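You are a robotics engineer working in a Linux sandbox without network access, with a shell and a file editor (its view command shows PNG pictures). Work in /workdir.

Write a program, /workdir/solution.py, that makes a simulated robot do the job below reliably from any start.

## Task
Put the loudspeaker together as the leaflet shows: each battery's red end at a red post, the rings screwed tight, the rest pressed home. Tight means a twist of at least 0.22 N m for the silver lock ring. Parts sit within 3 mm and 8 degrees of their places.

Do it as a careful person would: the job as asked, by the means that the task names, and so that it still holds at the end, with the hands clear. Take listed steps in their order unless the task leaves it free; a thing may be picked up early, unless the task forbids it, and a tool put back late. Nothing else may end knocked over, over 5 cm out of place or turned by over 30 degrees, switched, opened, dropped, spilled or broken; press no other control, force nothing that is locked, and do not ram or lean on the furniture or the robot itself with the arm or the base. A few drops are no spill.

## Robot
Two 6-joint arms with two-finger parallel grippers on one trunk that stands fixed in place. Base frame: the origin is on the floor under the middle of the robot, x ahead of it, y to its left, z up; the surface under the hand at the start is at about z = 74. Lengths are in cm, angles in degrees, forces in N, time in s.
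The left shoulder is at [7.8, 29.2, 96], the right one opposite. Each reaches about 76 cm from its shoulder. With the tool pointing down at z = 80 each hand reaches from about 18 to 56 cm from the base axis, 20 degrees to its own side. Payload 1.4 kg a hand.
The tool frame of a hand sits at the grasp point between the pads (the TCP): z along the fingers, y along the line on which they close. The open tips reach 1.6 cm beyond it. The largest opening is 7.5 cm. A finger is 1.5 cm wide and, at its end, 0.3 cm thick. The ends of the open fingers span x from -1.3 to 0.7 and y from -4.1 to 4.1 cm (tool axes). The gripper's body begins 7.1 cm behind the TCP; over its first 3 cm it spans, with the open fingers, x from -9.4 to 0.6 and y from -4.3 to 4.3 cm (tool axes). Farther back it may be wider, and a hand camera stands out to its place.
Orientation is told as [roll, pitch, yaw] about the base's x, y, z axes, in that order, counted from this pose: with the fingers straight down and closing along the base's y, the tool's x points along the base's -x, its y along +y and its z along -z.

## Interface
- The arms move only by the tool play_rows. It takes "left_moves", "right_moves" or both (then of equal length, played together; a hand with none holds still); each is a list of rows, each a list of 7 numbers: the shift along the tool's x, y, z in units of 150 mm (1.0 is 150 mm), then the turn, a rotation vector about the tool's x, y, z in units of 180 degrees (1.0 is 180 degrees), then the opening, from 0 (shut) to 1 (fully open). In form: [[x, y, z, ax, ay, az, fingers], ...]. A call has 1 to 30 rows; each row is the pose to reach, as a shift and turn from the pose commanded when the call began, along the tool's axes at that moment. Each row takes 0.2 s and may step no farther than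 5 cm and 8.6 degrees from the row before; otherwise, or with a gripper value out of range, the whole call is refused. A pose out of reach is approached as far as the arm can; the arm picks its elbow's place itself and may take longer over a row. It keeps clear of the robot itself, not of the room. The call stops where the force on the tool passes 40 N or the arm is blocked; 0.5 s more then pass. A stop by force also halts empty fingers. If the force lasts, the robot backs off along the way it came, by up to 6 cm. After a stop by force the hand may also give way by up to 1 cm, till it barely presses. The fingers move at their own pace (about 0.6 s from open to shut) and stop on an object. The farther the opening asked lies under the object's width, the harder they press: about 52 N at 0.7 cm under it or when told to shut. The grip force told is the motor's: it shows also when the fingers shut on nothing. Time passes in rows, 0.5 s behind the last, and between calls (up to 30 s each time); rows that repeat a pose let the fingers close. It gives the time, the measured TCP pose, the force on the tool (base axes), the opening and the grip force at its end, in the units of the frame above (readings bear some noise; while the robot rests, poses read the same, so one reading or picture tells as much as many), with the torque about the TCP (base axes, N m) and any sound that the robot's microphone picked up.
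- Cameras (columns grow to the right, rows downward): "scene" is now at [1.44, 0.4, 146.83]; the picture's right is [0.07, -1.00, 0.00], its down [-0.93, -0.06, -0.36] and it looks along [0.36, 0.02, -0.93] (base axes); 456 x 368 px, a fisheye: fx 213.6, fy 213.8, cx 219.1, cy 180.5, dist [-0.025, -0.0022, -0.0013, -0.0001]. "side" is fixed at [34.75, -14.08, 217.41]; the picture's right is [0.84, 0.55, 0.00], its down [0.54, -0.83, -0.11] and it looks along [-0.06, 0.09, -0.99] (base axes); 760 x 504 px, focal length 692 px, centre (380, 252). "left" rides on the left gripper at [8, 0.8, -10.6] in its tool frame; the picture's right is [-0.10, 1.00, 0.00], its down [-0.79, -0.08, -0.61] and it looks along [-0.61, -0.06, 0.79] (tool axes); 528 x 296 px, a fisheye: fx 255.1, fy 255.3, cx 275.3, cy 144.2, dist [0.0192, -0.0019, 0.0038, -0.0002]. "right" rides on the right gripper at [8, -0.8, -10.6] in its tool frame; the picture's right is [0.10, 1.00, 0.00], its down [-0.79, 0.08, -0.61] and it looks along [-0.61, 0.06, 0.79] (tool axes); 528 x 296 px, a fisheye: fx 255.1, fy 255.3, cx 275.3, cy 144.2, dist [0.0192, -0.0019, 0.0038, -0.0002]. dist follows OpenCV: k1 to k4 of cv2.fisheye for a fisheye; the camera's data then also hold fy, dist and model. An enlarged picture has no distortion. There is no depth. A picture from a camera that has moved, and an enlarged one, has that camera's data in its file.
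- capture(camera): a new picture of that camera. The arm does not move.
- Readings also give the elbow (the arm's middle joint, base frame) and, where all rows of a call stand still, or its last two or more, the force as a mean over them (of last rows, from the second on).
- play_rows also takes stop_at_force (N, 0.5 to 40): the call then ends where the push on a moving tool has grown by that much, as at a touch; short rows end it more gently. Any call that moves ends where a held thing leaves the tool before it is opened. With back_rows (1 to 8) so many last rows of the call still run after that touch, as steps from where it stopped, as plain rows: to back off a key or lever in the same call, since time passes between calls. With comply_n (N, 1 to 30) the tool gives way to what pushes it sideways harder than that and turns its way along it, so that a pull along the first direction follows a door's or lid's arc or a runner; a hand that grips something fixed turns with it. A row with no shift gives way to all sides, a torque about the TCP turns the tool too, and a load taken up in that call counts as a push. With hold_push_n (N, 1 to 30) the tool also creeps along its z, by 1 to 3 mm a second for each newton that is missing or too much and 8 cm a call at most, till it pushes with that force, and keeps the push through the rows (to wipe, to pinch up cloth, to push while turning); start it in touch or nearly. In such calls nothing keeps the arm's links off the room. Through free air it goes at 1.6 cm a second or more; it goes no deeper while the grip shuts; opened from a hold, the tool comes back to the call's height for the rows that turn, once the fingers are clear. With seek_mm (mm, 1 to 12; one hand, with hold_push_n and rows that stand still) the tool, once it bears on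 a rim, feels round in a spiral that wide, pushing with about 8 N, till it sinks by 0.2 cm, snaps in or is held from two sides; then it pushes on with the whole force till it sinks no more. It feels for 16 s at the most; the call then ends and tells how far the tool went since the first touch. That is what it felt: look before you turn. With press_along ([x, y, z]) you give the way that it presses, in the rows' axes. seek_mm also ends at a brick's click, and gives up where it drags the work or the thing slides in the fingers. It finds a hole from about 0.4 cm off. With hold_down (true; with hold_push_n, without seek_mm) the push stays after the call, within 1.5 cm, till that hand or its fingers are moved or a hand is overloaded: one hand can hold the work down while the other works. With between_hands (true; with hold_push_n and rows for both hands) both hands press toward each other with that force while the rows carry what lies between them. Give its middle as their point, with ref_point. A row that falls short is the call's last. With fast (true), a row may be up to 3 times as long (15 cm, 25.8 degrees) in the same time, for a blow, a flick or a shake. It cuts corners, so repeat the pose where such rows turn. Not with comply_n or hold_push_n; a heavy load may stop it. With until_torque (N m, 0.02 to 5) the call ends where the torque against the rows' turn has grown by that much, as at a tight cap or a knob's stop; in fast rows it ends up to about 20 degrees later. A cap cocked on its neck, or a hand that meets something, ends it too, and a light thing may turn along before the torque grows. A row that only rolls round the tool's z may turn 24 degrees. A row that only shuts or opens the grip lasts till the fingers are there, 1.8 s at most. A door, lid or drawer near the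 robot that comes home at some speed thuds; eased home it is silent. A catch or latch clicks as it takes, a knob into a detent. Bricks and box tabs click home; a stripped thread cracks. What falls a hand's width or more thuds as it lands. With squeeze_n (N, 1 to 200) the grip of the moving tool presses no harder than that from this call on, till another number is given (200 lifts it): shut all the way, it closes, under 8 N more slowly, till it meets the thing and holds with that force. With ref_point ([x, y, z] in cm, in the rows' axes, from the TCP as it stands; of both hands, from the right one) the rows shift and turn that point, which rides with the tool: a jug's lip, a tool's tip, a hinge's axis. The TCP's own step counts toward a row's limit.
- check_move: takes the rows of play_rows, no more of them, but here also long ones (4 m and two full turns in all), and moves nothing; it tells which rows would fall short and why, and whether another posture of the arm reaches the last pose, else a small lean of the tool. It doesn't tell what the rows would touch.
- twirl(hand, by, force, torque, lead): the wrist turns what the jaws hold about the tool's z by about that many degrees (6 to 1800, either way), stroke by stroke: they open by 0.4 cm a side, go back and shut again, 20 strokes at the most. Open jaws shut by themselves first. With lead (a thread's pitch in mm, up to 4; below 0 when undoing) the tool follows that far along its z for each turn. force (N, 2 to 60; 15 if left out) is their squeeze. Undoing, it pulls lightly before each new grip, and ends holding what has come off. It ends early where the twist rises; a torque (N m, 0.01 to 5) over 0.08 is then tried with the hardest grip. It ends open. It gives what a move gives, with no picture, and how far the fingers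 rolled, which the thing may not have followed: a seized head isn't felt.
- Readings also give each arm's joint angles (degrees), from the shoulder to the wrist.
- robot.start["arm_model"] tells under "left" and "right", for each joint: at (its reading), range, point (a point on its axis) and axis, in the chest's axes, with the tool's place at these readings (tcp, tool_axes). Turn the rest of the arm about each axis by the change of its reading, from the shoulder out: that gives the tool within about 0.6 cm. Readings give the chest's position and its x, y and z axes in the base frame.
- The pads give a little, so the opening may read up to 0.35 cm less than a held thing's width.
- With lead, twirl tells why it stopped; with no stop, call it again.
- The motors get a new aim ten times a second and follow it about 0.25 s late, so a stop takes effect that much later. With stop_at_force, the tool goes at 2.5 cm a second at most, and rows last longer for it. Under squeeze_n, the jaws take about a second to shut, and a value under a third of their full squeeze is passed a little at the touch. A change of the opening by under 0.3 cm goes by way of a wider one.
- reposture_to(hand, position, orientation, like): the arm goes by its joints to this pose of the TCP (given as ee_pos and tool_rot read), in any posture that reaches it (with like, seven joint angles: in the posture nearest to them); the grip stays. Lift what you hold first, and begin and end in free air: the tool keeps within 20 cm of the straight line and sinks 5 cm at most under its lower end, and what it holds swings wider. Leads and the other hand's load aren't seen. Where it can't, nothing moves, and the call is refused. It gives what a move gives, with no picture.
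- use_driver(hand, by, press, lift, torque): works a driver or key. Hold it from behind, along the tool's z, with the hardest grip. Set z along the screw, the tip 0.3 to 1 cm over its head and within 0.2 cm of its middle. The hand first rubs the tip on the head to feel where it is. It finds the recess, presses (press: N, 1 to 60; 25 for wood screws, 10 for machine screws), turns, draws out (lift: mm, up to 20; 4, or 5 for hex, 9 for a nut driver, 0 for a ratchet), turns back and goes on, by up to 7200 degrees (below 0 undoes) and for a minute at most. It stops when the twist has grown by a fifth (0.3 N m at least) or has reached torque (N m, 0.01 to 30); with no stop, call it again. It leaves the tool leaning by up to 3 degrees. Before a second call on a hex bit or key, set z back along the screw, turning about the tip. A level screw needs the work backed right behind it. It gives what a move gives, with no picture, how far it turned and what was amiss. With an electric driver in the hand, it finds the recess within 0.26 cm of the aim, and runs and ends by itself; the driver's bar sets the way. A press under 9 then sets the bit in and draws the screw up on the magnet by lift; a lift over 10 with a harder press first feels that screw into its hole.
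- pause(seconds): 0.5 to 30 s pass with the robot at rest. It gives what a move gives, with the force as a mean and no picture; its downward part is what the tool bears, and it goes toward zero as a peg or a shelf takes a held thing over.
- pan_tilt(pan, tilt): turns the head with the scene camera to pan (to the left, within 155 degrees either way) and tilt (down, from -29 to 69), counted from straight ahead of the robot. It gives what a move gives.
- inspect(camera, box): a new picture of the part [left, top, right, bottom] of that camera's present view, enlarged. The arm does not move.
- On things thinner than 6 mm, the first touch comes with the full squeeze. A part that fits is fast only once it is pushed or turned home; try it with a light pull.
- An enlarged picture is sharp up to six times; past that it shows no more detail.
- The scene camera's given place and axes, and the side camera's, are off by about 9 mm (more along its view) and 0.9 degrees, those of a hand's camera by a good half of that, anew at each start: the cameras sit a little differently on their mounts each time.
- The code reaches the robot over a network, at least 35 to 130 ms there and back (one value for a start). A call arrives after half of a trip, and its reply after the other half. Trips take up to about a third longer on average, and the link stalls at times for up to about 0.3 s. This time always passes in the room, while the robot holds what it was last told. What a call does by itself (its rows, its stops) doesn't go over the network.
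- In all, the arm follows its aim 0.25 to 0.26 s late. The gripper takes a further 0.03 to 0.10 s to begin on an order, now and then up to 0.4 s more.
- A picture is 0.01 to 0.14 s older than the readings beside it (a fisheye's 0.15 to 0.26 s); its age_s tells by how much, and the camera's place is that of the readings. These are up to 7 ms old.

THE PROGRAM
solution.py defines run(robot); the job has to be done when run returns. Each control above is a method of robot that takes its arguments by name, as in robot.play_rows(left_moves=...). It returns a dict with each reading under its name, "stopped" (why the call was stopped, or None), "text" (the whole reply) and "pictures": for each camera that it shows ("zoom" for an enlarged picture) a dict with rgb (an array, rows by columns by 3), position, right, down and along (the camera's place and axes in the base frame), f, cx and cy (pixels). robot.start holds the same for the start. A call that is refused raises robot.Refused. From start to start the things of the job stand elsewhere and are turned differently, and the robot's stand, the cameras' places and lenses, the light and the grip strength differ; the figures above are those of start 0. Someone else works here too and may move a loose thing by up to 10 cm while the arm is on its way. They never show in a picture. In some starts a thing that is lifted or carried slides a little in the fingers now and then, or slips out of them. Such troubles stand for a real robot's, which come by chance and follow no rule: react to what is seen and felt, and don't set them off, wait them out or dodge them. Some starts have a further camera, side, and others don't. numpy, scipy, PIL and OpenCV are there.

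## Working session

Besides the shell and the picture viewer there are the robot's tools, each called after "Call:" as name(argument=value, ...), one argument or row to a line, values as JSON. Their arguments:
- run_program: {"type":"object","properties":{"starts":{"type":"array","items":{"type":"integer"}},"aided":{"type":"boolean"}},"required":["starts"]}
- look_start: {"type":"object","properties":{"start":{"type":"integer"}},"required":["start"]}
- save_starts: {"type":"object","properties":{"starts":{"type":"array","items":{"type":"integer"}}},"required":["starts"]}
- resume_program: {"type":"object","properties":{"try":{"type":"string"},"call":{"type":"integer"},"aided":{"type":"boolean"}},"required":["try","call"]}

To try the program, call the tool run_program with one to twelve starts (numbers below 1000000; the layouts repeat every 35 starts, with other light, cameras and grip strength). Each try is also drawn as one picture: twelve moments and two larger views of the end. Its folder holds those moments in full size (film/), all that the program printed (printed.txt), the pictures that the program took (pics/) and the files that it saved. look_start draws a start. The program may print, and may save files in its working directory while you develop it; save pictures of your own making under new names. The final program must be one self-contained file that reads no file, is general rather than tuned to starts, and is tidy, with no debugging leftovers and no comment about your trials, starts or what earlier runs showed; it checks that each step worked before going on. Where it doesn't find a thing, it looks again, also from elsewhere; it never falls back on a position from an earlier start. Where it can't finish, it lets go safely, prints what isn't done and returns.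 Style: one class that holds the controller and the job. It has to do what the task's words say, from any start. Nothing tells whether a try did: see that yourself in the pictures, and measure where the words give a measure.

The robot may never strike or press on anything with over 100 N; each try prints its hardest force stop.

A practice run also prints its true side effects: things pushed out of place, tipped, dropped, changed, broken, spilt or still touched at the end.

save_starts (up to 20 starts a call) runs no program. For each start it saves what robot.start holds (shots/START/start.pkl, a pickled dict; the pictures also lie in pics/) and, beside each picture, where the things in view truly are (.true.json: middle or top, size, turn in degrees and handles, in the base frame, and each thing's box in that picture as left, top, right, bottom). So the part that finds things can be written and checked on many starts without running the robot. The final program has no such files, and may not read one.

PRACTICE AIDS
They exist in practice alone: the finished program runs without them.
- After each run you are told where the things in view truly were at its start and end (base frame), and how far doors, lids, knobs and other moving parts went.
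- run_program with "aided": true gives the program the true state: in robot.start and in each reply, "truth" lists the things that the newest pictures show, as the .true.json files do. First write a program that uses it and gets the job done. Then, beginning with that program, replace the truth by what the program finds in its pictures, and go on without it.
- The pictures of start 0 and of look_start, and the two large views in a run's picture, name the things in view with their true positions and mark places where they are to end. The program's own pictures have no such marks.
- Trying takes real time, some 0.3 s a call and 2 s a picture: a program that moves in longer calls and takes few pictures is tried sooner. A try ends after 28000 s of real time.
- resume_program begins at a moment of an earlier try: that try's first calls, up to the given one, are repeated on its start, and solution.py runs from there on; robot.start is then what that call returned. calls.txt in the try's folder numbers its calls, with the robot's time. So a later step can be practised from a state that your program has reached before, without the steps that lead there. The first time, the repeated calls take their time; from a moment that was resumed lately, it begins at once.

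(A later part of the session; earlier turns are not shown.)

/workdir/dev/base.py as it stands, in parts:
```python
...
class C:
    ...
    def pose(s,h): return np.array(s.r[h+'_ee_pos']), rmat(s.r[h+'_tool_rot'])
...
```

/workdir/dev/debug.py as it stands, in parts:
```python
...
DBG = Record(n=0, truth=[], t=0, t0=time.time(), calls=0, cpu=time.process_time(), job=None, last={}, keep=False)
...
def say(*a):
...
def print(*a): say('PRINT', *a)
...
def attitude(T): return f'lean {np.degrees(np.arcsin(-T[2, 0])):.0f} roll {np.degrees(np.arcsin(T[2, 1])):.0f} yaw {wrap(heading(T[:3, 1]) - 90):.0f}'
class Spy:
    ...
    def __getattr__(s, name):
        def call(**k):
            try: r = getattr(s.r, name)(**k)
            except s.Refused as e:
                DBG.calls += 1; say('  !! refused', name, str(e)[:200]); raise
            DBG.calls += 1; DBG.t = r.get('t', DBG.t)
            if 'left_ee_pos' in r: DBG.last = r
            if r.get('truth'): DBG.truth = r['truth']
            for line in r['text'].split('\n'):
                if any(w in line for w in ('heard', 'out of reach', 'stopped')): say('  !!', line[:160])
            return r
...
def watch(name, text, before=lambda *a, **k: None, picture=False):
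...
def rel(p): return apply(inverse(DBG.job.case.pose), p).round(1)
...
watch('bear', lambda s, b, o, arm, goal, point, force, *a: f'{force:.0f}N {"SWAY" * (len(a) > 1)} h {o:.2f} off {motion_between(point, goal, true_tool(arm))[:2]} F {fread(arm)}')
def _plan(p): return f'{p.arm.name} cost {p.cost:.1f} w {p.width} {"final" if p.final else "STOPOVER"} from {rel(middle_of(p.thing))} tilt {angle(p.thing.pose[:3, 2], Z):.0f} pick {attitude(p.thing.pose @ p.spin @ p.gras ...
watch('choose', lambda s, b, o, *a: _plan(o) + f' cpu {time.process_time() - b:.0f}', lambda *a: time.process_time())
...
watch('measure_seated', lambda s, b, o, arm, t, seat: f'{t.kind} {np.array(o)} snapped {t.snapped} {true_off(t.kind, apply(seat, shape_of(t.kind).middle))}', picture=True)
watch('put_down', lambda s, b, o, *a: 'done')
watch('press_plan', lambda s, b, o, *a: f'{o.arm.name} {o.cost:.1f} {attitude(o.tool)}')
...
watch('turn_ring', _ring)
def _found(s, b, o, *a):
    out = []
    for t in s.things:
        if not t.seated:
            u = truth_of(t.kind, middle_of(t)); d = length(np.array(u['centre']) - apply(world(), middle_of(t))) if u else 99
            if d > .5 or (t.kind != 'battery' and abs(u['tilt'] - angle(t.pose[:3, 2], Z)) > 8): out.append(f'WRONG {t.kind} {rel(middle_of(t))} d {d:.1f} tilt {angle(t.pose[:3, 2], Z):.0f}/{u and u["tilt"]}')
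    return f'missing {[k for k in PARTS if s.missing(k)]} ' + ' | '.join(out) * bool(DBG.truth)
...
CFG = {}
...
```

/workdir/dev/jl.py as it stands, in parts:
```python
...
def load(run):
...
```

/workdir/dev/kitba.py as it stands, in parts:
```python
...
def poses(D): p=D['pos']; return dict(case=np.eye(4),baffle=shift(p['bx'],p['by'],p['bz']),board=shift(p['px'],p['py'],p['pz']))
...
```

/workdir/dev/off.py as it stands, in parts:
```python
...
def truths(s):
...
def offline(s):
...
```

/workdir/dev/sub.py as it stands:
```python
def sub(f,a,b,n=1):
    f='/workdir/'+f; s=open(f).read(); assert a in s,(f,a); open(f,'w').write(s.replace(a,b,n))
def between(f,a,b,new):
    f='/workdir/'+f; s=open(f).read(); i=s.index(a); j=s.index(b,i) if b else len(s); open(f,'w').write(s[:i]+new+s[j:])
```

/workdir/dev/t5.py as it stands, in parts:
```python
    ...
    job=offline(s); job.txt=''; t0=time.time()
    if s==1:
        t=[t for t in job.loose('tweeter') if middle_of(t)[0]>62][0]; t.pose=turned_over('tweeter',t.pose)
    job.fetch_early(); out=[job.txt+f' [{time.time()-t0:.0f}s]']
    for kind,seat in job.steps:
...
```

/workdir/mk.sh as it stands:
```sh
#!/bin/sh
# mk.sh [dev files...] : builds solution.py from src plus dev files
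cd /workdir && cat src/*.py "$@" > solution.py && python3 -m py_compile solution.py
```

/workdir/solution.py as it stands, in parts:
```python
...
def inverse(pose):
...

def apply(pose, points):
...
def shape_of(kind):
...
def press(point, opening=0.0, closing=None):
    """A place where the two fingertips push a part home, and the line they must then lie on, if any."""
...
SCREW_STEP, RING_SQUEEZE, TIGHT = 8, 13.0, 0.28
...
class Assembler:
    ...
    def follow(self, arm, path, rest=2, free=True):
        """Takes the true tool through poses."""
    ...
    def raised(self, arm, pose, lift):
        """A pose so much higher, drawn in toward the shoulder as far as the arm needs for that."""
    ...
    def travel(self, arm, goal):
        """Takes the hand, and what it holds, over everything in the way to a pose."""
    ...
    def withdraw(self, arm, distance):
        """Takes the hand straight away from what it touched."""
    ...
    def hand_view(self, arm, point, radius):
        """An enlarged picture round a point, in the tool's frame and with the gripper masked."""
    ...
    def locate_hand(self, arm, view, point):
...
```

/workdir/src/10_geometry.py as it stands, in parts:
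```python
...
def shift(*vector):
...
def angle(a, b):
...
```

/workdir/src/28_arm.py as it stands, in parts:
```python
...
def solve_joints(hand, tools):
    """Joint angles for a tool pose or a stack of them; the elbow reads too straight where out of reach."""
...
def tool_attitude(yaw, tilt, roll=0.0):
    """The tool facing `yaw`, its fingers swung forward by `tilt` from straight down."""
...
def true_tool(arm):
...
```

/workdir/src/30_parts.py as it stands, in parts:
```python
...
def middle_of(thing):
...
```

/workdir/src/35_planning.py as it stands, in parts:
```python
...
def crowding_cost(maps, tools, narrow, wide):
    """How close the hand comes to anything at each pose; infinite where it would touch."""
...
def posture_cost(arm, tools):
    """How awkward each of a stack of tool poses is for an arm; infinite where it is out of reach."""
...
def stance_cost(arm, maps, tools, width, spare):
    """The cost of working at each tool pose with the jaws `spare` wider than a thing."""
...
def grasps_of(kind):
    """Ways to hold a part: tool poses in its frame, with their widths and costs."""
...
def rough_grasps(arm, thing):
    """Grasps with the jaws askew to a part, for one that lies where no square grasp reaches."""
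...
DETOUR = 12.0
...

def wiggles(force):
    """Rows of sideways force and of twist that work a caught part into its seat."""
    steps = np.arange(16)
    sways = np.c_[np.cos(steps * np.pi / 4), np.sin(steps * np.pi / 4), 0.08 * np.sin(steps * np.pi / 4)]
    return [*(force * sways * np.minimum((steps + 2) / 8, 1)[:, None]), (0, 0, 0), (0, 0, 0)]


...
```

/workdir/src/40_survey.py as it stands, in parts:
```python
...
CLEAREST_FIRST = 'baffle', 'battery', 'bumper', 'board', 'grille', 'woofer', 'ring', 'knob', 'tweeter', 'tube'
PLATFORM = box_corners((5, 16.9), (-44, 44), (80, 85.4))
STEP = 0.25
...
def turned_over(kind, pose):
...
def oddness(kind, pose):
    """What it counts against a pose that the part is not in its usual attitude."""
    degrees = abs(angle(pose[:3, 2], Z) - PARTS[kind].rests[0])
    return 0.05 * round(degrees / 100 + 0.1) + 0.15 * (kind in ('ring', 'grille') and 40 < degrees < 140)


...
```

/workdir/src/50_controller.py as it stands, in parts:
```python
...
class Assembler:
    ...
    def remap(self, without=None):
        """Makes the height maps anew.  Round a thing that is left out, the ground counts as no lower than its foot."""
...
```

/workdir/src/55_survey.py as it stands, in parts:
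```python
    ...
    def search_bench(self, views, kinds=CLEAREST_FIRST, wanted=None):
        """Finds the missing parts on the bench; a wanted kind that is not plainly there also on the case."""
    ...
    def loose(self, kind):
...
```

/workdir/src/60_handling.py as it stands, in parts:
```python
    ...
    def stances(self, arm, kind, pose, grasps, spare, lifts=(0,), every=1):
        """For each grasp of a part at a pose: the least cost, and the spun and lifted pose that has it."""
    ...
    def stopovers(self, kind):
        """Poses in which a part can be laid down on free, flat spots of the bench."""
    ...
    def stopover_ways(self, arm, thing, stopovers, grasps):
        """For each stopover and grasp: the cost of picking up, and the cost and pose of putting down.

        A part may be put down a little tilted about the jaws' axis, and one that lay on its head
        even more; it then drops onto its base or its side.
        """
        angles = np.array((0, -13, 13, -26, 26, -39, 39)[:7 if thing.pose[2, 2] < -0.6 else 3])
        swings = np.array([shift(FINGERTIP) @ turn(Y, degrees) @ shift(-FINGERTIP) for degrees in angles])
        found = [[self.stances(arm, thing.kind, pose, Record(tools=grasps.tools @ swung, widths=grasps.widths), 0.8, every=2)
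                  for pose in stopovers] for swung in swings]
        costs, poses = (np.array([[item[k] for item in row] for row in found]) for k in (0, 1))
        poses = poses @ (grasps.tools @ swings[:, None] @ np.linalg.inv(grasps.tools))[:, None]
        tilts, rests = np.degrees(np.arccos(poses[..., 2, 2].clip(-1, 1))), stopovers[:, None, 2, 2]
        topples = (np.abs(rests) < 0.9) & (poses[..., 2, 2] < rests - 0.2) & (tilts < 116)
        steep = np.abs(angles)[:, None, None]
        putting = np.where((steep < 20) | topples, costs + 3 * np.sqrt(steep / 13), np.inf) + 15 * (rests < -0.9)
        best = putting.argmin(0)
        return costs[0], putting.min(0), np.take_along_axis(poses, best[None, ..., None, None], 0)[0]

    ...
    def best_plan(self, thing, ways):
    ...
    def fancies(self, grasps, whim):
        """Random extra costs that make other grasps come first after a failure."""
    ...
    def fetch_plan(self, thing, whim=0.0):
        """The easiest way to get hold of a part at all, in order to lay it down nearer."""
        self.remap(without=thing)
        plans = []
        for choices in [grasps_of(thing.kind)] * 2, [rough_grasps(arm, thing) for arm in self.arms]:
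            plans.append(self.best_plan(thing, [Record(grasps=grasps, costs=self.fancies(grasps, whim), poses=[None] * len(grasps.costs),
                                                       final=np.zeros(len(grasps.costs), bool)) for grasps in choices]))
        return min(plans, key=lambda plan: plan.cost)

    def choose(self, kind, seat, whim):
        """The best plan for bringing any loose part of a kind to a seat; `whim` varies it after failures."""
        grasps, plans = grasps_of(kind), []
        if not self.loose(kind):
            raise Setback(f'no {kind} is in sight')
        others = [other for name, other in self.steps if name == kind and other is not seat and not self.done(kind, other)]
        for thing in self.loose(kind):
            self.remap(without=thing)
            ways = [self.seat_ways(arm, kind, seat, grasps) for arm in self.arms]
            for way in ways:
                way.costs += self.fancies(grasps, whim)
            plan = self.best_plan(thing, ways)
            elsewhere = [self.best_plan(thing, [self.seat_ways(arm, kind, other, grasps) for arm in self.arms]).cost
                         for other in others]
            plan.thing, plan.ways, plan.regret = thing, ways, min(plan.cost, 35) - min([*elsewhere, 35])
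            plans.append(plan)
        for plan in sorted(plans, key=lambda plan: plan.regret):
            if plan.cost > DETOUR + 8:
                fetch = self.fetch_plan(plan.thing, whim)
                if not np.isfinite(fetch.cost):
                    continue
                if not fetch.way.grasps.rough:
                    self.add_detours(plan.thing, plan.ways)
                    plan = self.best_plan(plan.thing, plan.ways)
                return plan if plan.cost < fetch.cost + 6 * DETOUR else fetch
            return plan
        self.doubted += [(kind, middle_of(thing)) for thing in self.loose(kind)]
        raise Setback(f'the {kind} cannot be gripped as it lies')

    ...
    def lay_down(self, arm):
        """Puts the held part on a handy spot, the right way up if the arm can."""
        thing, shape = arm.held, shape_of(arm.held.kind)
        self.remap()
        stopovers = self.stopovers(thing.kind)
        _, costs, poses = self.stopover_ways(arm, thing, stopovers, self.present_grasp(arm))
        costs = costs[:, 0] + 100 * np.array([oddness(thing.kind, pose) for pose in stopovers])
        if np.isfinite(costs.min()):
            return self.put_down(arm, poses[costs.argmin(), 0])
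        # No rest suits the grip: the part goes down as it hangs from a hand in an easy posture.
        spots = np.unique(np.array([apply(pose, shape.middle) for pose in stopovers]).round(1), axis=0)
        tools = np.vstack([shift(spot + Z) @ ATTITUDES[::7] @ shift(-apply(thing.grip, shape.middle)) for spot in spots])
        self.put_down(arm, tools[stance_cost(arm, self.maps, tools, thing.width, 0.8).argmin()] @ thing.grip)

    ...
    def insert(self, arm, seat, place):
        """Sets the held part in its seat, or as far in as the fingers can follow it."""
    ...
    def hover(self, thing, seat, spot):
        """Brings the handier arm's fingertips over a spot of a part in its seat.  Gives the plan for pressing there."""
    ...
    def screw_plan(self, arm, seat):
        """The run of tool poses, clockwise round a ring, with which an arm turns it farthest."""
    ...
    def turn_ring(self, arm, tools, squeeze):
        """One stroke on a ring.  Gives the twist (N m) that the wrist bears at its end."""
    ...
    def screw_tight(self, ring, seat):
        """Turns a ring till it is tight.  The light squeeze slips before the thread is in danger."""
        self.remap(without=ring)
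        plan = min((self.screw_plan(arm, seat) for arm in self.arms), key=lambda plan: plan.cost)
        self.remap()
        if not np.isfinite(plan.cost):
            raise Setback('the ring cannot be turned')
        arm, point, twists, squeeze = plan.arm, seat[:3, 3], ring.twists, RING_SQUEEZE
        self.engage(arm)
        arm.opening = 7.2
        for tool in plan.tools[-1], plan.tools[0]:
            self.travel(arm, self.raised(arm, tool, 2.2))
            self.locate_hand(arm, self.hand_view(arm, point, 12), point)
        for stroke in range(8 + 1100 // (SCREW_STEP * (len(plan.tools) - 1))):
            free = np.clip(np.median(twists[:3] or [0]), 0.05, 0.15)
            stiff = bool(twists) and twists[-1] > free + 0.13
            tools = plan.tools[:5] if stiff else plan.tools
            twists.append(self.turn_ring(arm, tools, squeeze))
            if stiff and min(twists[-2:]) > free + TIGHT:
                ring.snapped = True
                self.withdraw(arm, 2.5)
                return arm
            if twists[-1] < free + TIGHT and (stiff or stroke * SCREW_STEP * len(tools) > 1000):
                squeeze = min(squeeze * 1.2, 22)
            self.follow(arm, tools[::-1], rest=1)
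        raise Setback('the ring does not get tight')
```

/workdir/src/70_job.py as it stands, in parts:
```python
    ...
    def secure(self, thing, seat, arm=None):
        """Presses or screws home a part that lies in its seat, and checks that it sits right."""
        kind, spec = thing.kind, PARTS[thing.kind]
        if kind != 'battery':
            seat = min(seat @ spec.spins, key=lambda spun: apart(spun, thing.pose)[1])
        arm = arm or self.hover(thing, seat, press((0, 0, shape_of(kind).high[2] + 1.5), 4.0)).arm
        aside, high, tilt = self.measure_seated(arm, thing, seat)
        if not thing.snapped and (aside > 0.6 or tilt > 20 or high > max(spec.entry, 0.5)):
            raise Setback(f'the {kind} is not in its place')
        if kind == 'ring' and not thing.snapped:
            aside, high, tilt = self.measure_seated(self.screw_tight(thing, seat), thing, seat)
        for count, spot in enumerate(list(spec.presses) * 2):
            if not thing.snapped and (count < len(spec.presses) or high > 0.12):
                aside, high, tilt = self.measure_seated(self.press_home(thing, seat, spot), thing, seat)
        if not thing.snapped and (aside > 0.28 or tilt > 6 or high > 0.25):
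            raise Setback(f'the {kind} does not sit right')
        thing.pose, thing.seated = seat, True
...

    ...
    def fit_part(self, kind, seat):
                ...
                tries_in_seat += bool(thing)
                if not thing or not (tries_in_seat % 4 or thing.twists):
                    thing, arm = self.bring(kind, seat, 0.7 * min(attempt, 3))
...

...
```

```bash
cd /workdir; export OMP_NUM_THREADS=1 OPENBLAS_NUM_THREADS=1; cat > /tmp/a.py <<'E'
exec(open('dev/off.py').read())
job=offline(1); t=job.loose('tube')[0]; print([ (u['centre'],u['yaw'],u['tilt']) for u in truths(1) if 'tube' in u['name']], t.pose[:3,2])
job.things=[u for u in job.things if u is t or u.kind=='case']; job.remap(without=t)
arm=job.arms[1]; m=middle_of(t)
A=[(y,ti,r) for y in range(-120,121,10) for ti in range(0,66,5) for r in range(-48,49,8)]
T=np.array([shift(m)@tool_attitude(*a)@shift(-0.1,0,-1.3) for a in A])
q=solve_joints('right',T); p=posture_cost(arm,T); c=crowding_cost(job.maps,T,2.0,3.2); s=stance_cost(arm,job.maps,T,2.0,1.2)
ok=np.isfinite(p)&np.isfinite(c); print('posture ok',np.isfinite(p).sum(),'crowd ok',np.isfinite(c).sum(),'both',ok.sum(),'stance',np.isfinite(s).sum())
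for i in np.argsort(p+c)[:8]: print(A[i],p[i].round(1),c[i].round(1),s[i].round(1),q[i])
for i in np.argsort(p)[:60:12]: print('P',A[i],p[i].round(1),c[i],q[i])
for ti in (25,30,35,40,45,50):
    rs=np.arange(55,80,.25); T=np.array([shift(6+r,-30,74.9)@tool_attitude(0,ti)@shift(-.1,0,-1.3) for r in rs]); q=solve_joints('right',T)[:,2]; print(ti,rs[q>-66].max(),rs[q>-60].max())
E
python3 /tmp/a.py; python3 - <<'E'
import pickle
s=pickle.load(open('/workdir/shots/1/start.pkl','rb'))
print([(j['range']) for j in s['arm_model']['right']['joints']] if 'joints' in s['arm_model']['right'] else s['arm_model']['right'].keys())
E
```

```text
[([69.6, -2.6, 74.9], -4.0, 81)] [0.99 0.   0.16]
posture ok 309 crowd ok 166 both 0 stance 0
(-120, 0, -48) inf inf inf [  13.01   92.45  -76.24   22.87   30.46 -121.97]
(-120, 0, -40) inf inf inf [  13.97   90.75  -76.24   16.62   26.5  -126.46]
(-120, 0, -32) inf inf inf [  15.08   89.28  -76.24   10.76   22.04 -130.38]
(-120, 0, -24) inf inf inf [  16.35   88.06  -76.24    5.26   17.12 -133.76]
(-120, 0, -16) inf inf inf [  17.77   87.12  -76.24    0.03   11.78 -136.64]
(-120, 0, -8) inf inf inf [  19.31   86.47  -76.24   -5.      6.06 -139.03]
(-120, 0, 0) inf inf inf [  20.96   86.16  -76.24   -9.93   -0.   -140.96]
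(-120, 0, 8) inf 2.0 inf [  22.69   86.22  -76.24  -14.85   -6.36 -142.42]
P (60, 50, -24) 4.0 inf [ 23.39  76.13 -41.34 -88.65   5.22  22.64]
P (50, 50, -24) 4.1 inf [ 25.48  76.99 -43.13 -87.77  -4.57  15.52]
P (-10, 50, 16) 4.2 inf [ 24.82  79.09 -49.52 -80.52 -11.2  -21.97]
P (80, 50, -32) 4.3 inf [ 21.18  75.01 -36.73 -93.66  16.35  34.97]
P (-10, 55, 24) 4.4 inf [ 23.16  74.   -33.44 -98.87  -3.95 -18.33]
25 59.75 59.5
30 62.0 61.75
35 64.0 63.75
40 66.0 65.75
45 68.0 67.75
50 69.75 69.5
dict_keys(['at', 'range', 'point', 'axis', 'slides', 'tcp', 'tool_axes'])
```

```bash
cd /workdir; export OMP_NUM_THREADS=1 OPENBLAS_NUM_THREADS=1; cat > /tmp/e.py <<'E'
import sys; sys.path.insert(0,'/workdir/dev')
from sub import *
H='src/60_handling.py'
between(H,"        A part may be put down a little tilted","        swings = np.array(",'''        A part may be put down tilted about the jaws' axis, and then drops onto its base or its side:
        by a little, or by more if it is flat or lay on its head.
        """
        flat = thing.kind in FLAT_KINDS
        angles = np.array((0, -13, 13, -26, 26, -39, 39)[:7 if thing.pose[2, 2] < -0.6 else 5 if flat else 3])
''')
between(H,"        tilts, rests = np.degrees","        best = putting.argmin(0)",'''        uprightness, at_rest = poses[..., 2, 2], stopovers[:, None, 2, 2]
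        topples = np.where(at_rest > 0.9, flat & (uprightness > 0.85), (uprightness < at_rest - 0.2) & (uprightness > -0.44))
        steep, odd = np.abs(angles)[:, None, None], np.array([[oddness(thing.kind, pose)] for pose in stopovers])
        putting = np.where((steep < 20) | topples, costs + 3 * np.sqrt(steep / 13) + 60 * odd, np.inf)
''')
sub(H,"costs = costs[:, 0] + 100 * np.array([oddness(thing.kind, pose) for pose in stopovers])","costs = costs[:, 0] + 100 * np.array([oddness(thing.kind, pose) for pose in stopovers])")
sub('src/40_survey.py',"kind in ('ring', 'grille')","kind in FLAT_KINDS")
sub('src/40_survey.py',"PLATFORM =","FLAT_KINDS = 'ring', 'grille'\nPLATFORM =")
sub('dev/t5.py',"""    if s==1:
        t=[t for t in job.loose('tweeter') if middle_of(t)[0]>62][0]; t.pose=turned_over('tweeter',t.pose)
""","")
D='dev/debug.py'
sub(D,"        def call(**k):\n","        def call(**k):\n            if time.time() - DBG.t0 > CFG.get('limit', 1e9): say('PRINT time limit'); raise SystemExit\n")
sub(D,"def _found(s, b, o, *a):","def _found(s, b, o, *a, **k):")
sub(D,"""{"final" if p.final else "STOPOVER"} from""","""{"final" if p.final else "STOPOVER"}{" ROUGH" * p.way.grasps.rough} from""")
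sub(D,"place {attitude(p.place @ p.grasp)}'","place {p.place is not None and attitude(p.place @ p.grasp)}'")
sub(D,"watch('put_down', lambda s, b, o, *a: 'done')","watch('put_down', lambda s, b, o, arm, pose: f'done at {rel(pose[:3, 3])} tilt {angle(pose[:3, 2], Z):.0f} {attitude(true_tool(arm))}')\nwatch('renew_command', lambda s, b, o, arm: f'{arm.name} after {b[1]} moved {arm.joints - b[0]}' * bool(np.abs(arm.joints - b[0]).max() > .3), lambda s, arm: (arm.joints.copy(), arm.unchecked))\nwatch('survey', lambda s, b, o, k: f'{k} {[rel(middle_of(t)) for t in s.loose(k)]} cpu {time.process_time() - b:.0f}', lambda *a: time.process_time())")
E
python3 /tmp/e.py; ./mk.sh; (timeout 550 python3 dev/t5.py 1 5 19 > /tmp/o1 2>&1 & timeout 550 python3 dev/t5.py 11 12 16 17 > /tmp/o2 2>&1; wait); cat /tmp/o1 /tmp/o2; python3 - <<'E'
import pickle
for s in (0,4,9,12,17): print(s,pickle.load(open(f'/workdir/shots/{s}/start.pkl','rb'))['left_ee_pos'])
E
cat dev/s1.py
```

```text
1 57  tweer7>(0@42,-16) bumpr9>(0@49,-17) [11s] | twee r45>(108@39,-21) r13 [86s] | tube FAIL
5 47  woofl3>(59@46,19) [4s] | bump r23 [34s]
19 57  [2s] | twee l35>(70@44,1) r14 [41s] | bump l25 [23s]
11 57  grill9>(90@43,23) [6s] | gril l48>(90@43,23) l22 [30s]
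12 47  [4s] | batt l19 | batt l19 | gril l22 [17s] | gril r21 [17s] | tube l38>(81@34,-20) r16 [46s]
16 47  [3s] | gril r19 | bump r41>(90@34,20) l16 [36s]
17 47  [2s] | gril r20 | tube l38>(81@34,17) l17 [65s]
0 [27.53, 19.16, 102.32]
4 [33.82, 20.05, 96.72]
9 [35.18, 23.58, 96.72]
12 [34.82, 18.56, 96.78]
17 [31.4, 11.55, 96.73]
exec(open('dev/off.py').read())
class Fake:
    def __init__(s,seed): s.lens,s.shots,s.truth=pickle.load(open(f'runs/015_start{seed}/survey.pkl','rb')); s.start=pickle.load(open(f'shots/{seed}/start.pkl','rb'))
    def pan_tilt(s,**k): return s.start
    def capture(s,**k): return {'pictures':{'scene':s.lens}}
    def inspect(s,camera,box):
        L=s.lens; ends=[]
        for u in (box[:2],box[2:],(box[0],box[3]),(box[2],box[1])):
            d=(np.array(u)-[L['cx'],L['cy']])/L['f']; ends.append(unit(d)*np.tan(length(d)))
        ends=np.array(ends); lo,hi=ends.min(0),ends.max(0); f=456/(hi-lo).max(); c=228-f*(lo+hi)/2
        p=dict(L,f=f,cx=c[0],cy=c[1],rgb=np.zeros((456,456,3))); v=view_of(p); P=v.pose[:3,3]+50*sight_lines(v,np.stack(np.meshgrid(*[np.arange(456)]*2),-1)); best=np.zeros((456,456)); im=np.full((456,456,3),150.)
        for w in map(view_of,s.shots):
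            m=inset(w,P); im[m>best]=sample(w.image,project(w,P))[m>best]; best=np.maximum(best,m)
        p['rgb']=im; return {'pictures':{'zoom':p}}
_rec=recognise; LOG=[]
def recognise(view,kind,point,*a):
    f=_rec(view,kind,point,*a); LOG.append((kind,f)); return f
CROPS={}
for seed in map(int,sys.argv[1:]):
    R=Fake(seed); job=Assembler(R); t0=time.time(); job.find_case(); t1=time.time(); V=job.bench_views(); LOG.clear()
    b=[t['centre'] for t in R.truth if 'board' in t['name']][0]; K=shift(b[0]+17.8,b[1],MAT); W=K@inverse(job.case.pose)
    L=leaflet_foot(V,job.case.pose); job.ground=ground_map(job.case.pose,L); job.search_bench(V)
    print('==',seed,'case',untwist(inverse(K)@job.case.pose)[[0,1,5]],'leaflet',(inverse(job.case.pose)@L)[:2,3].round(1),round(heading(L[:3,0])),job.head.gains,'t',round(t1-t0),round(time.time()-t1),'found',len(job.things)-1)
    good=[]
    for t in R.truth:
        kind=t['name'].split()[-1]; c=[(length(apply(W,middle_of(u))-t['centre']),u) for u in job.things if u.kind==kind]
        d,u=min(c,key=lambda x:x[0]) if c else (99,None)
        c=apply(inverse(W),t['centre']); v=max(V,key=lambda v:inset(v,c)); p=look_at(v,c,max(shape_of(kind).radius,2)*1.1,max(shape_of(kind).radius,2)/70)
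        CROPS.setdefault(kind,[]).append(np.vstack([cv2.resize(draw(p,x,1,1),(150,150)) for x in ([],[(edge_source([(shape_of(kind),np.eye(4))]),u.pose)] if u else [])]))
        if d>2: print('  MISSING',t['name'],np.array(t['centre'])-K[:3,3],t['tilt'],[(round(float(f.merit),2),*apply(inverse(job.case.pose)@f.pose,shape_of(k).middle).round().astype(int).tolist()) for k,f in LOG if k==kind]); continue
        f=[f for k,f in LOG if f.pose is u.pose][0]; good.append(f); tilt=angle(u.pose[:3,2],Z)
        bad=d>.3 or (kind!='battery' and abs(tilt-t['tilt'])>5) or (kind in('baffle','board') and abs(wrap(heading(u.pose[:3,0])-t['yaw']-90))>4) or (kind=='battery' and abs(wrap(heading(u.pose[:3,2])-t['yaw']))>5)
        if bad or f.merit<.68: print('  ',kind,'BAD'*bool(bad),f'd {d:.2f} tilt {tilt:.0f}/{t["tilt"]} merit {f.merit:.2f} sup {f.support:.2f} col {f.colour:.2f}')
    print('   false:',[(k,round(float(f.merit),2),*apply(inverse(job.case.pose)@f.pose,shape_of(k).middle).round().astype(int).tolist()) for k,f in LOG if f.merit>.58 and all(length(apply(f.pose,shape_of(k).middle)-middle_of(u))>1 for u in job.things if u.kind==k and any(g.pose is u.pose for g in good))])
pickle.dump(CROPS,open(f'/tmp/crops{sys.argv[1]}.pkl','wb'))
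```

```bash
cd /workdir; export OMP_NUM_THREADS=1 OPENBLAS_NUM_THREADS=1; cat > /tmp/e.py <<'E'
import sys; sys.path.insert(0,'/workdir/dev')
from sub import *
H='src/60_handling.py'
between(H,"        self.remap(without=thing)\n        plans = []\n","    def choose(",'''        self.remap(without=thing)
        stopovers, square, rough = self.stopovers(thing.kind), [], []
        stopovers = stopovers[[oddness(thing.kind, pose) == 0 for pose in stopovers]]
        for arm in self.arms:
            grasps = grasps_of(thing.kind)
            righting = self.stopover_ways(arm, thing, stopovers, grasps)[1].min(0, initial=14)
            square.append(open_way(grasps, righting / 2 + self.fancies(grasps, whim)))
            grasps = rough_grasps(arm, thing)
            rough.append(open_way(grasps, 7 + self.fancies(grasps, whim)))
        return min(self.best_plan(thing, square), self.best_plan(thing, rough), key=lambda plan: plan.cost)

''')
sub(H,"if plan.cost > DETOUR + 8:","if plan.cost > 2 * DETOUR:")
sub('src/35_planning.py',"def wiggles(",'''def open_way(grasps, costs):
    """A way that leaves it for later where the part is laid down."""
    return Record(grasps=grasps, costs=costs, poses=[None] * len(costs), final=np.zeros(len(costs), bool))


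def wiggles(''')
sub('dev/s1.py',"job.search_bench(V)","job.search_bench(V)")
E
python3 /tmp/e.py; ./mk.sh; (timeout 550 python3 dev/t5.py 11 5 8 14 > /tmp/o1 2>&1 & timeout 550 python3 dev/s1.py $(ls runs/015_*/survey.pkl | sed 's/.*start\([0-9]*\).*/\1/' | head -2) > /tmp/o2 2>&1; wait); cat /tmp/o1 /tmp/o2
```

```text
11 57  grill16>(90@43,23) [10s] | gril l48>(90@43,23) l22 [17s]
5 47  woofl10>(59@46,19) [4s] | bump r23
8 57  grilr9>(0@55,-14) [6s]
14 57  bumpr18R lean 40 roll 0 yaw -20 w4.2>(90@40,-28) [10s] | bump r24
== 10 case [-1.63  0.1   0.  ] leaflet [13.4 -2. ] -2 [0.96 0.96 0.99] t 5 61 found 16
   false: []
== 11 case [ 0.38  1.8  -0.  ] leaflet [16.6  3. ] -2 [1.19 1.18 1.23] t 3 64 found 16
   false: []
```

```bash
cd /workdir; export OMP_NUM_THREADS=1 OPENBLAS_NUM_THREADS=1; cat > /tmp/e.py <<'E'
import sys; sys.path.insert(0,'/workdir/dev')
from sub import *
H='src/60_handling.py'
between(H,"        found = [[self.stances(arm, thing.kind, pose, Record(tools=grasps.tools @ swung","        costs, poses = (np",'''        rises = flat * 0.75 * shape_of(thing.kind).high[0] * np.abs(np.sin(np.radians(angles)))
        found = [[self.stances(arm, thing.kind, pose, Record(tools=grasps.tools @ swung, widths=grasps.widths), 0.8, [rise], 2)
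                  for pose in stopovers] for swung, rise in zip(swings, rises)]
''')
E
python3 /tmp/e.py; ./mk.sh; timeout 550 python3 dev/t5.py 11; cat > dev/cfg.py <<'E'
CFG.update(limit=5700)
_screw = Assembler.screw_tight
def screw_tight(self, ring, seat):
    arm = _screw(self, ring, seat)
    if abs(self.robot.start['left_ee_pos'][0] - 27.53) < .02 and self.loose('ring') == [ring]:
        self.remap(without=ring); tools = self.screw_plan(arm, seat).tools[:4]; self.remap()
        self.travel(arm, self.raised(arm, tools[0], 2.2)); self.locate_hand(arm, self.hand_view(arm, seat[:3, 3], 12), seat[:3, 3])
        for sq in 18, 24, 32, 42:
            self.turn_ring(arm, tools, sq); self.follow(arm, tools[::-1], rest=1)
            if 'crack' in self.sounds: break
        self.withdraw(arm, 2.5)
    return arm
Assembler.screw_tight = screw_tight
E
./mk.sh dev/debug.py dev/cfg.py; python3 -m pyflakes solution.py 2>/dev/null | head
```

```text
11 57  grill13>(26@40,-18) [7s]
```

```bash
cd /workdir; cat > /tmp/e.py <<'E'
import sys; sys.path.insert(0,'/workdir/dev')
from sub import *
H='src/60_handling.py'
sub(H,"if twists[-1] < free + TIGHT and (stiff or stroke * SCREW_STEP * len(tools) > 1000):","slips = stiff and twists[-1] > free + 0.13 or stroke * SCREW_STEP * len(tools) > 1100\n            if slips and twists[-1] < free + TIGHT:")
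J='src/70_job.py'
sub(J,"        arm = arm or self.hover(thing, seat, press((0, 0, shape_of(kind).high[2] + 1.5), 4.0)).arm\n","""        if not arm:
            points = apply(seat, shape_of(kind).points)
            above = np.r_[points[:, :2].mean(0), points[:, 2].max() + 1.5]
            arm = self.hover(thing, seat, press(apply(inverse(seat), above), 4.0)).arm
""")
sub(J,"not (tries_in_seat % 4 or thing.twists)","(tries_in_seat % 4 == 0 and kind != 'ring')")
E
python3 /tmp/e.py; ./mk.sh dev/debug.py dev/cfg.py; cat > dev/names.py <<'E'
# crude check for undefined global names and missing methods in solution.py
import dis,builtins,re,types
src=open('/workdir/solution.py').read(); code=compile(src,'s','exec'); stored=set(); loaded=set()
def walk(c):
    for i in dis.get_instructions(c):
        if i.opname in('STORE_NAME','STORE_GLOBAL'): stored.add(i.argval)
        if i.opname in('LOAD_GLOBAL','LOAD_NAME'): loaded.add(i.argval)
    for k in c.co_consts:
        if isinstance(k,types.CodeType): walk(k)
walk(code); print('undefined',loaded-stored-set(dir(builtins)))
defs=set(re.findall(r'def (\w+)\(',src)); print('no method',set(re.findall(r'self\.(\w+)\(',src))-defs)
print('unused',{n for n in stored|defs if len(re.findall(r'\b'+re.escape(n)+r'\b',src))<2 and not n.startswith('__')})
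E
python3 dev/names.py
```

```text
undefined set()
no method set()
unused {'least_squares', 'os'}
```

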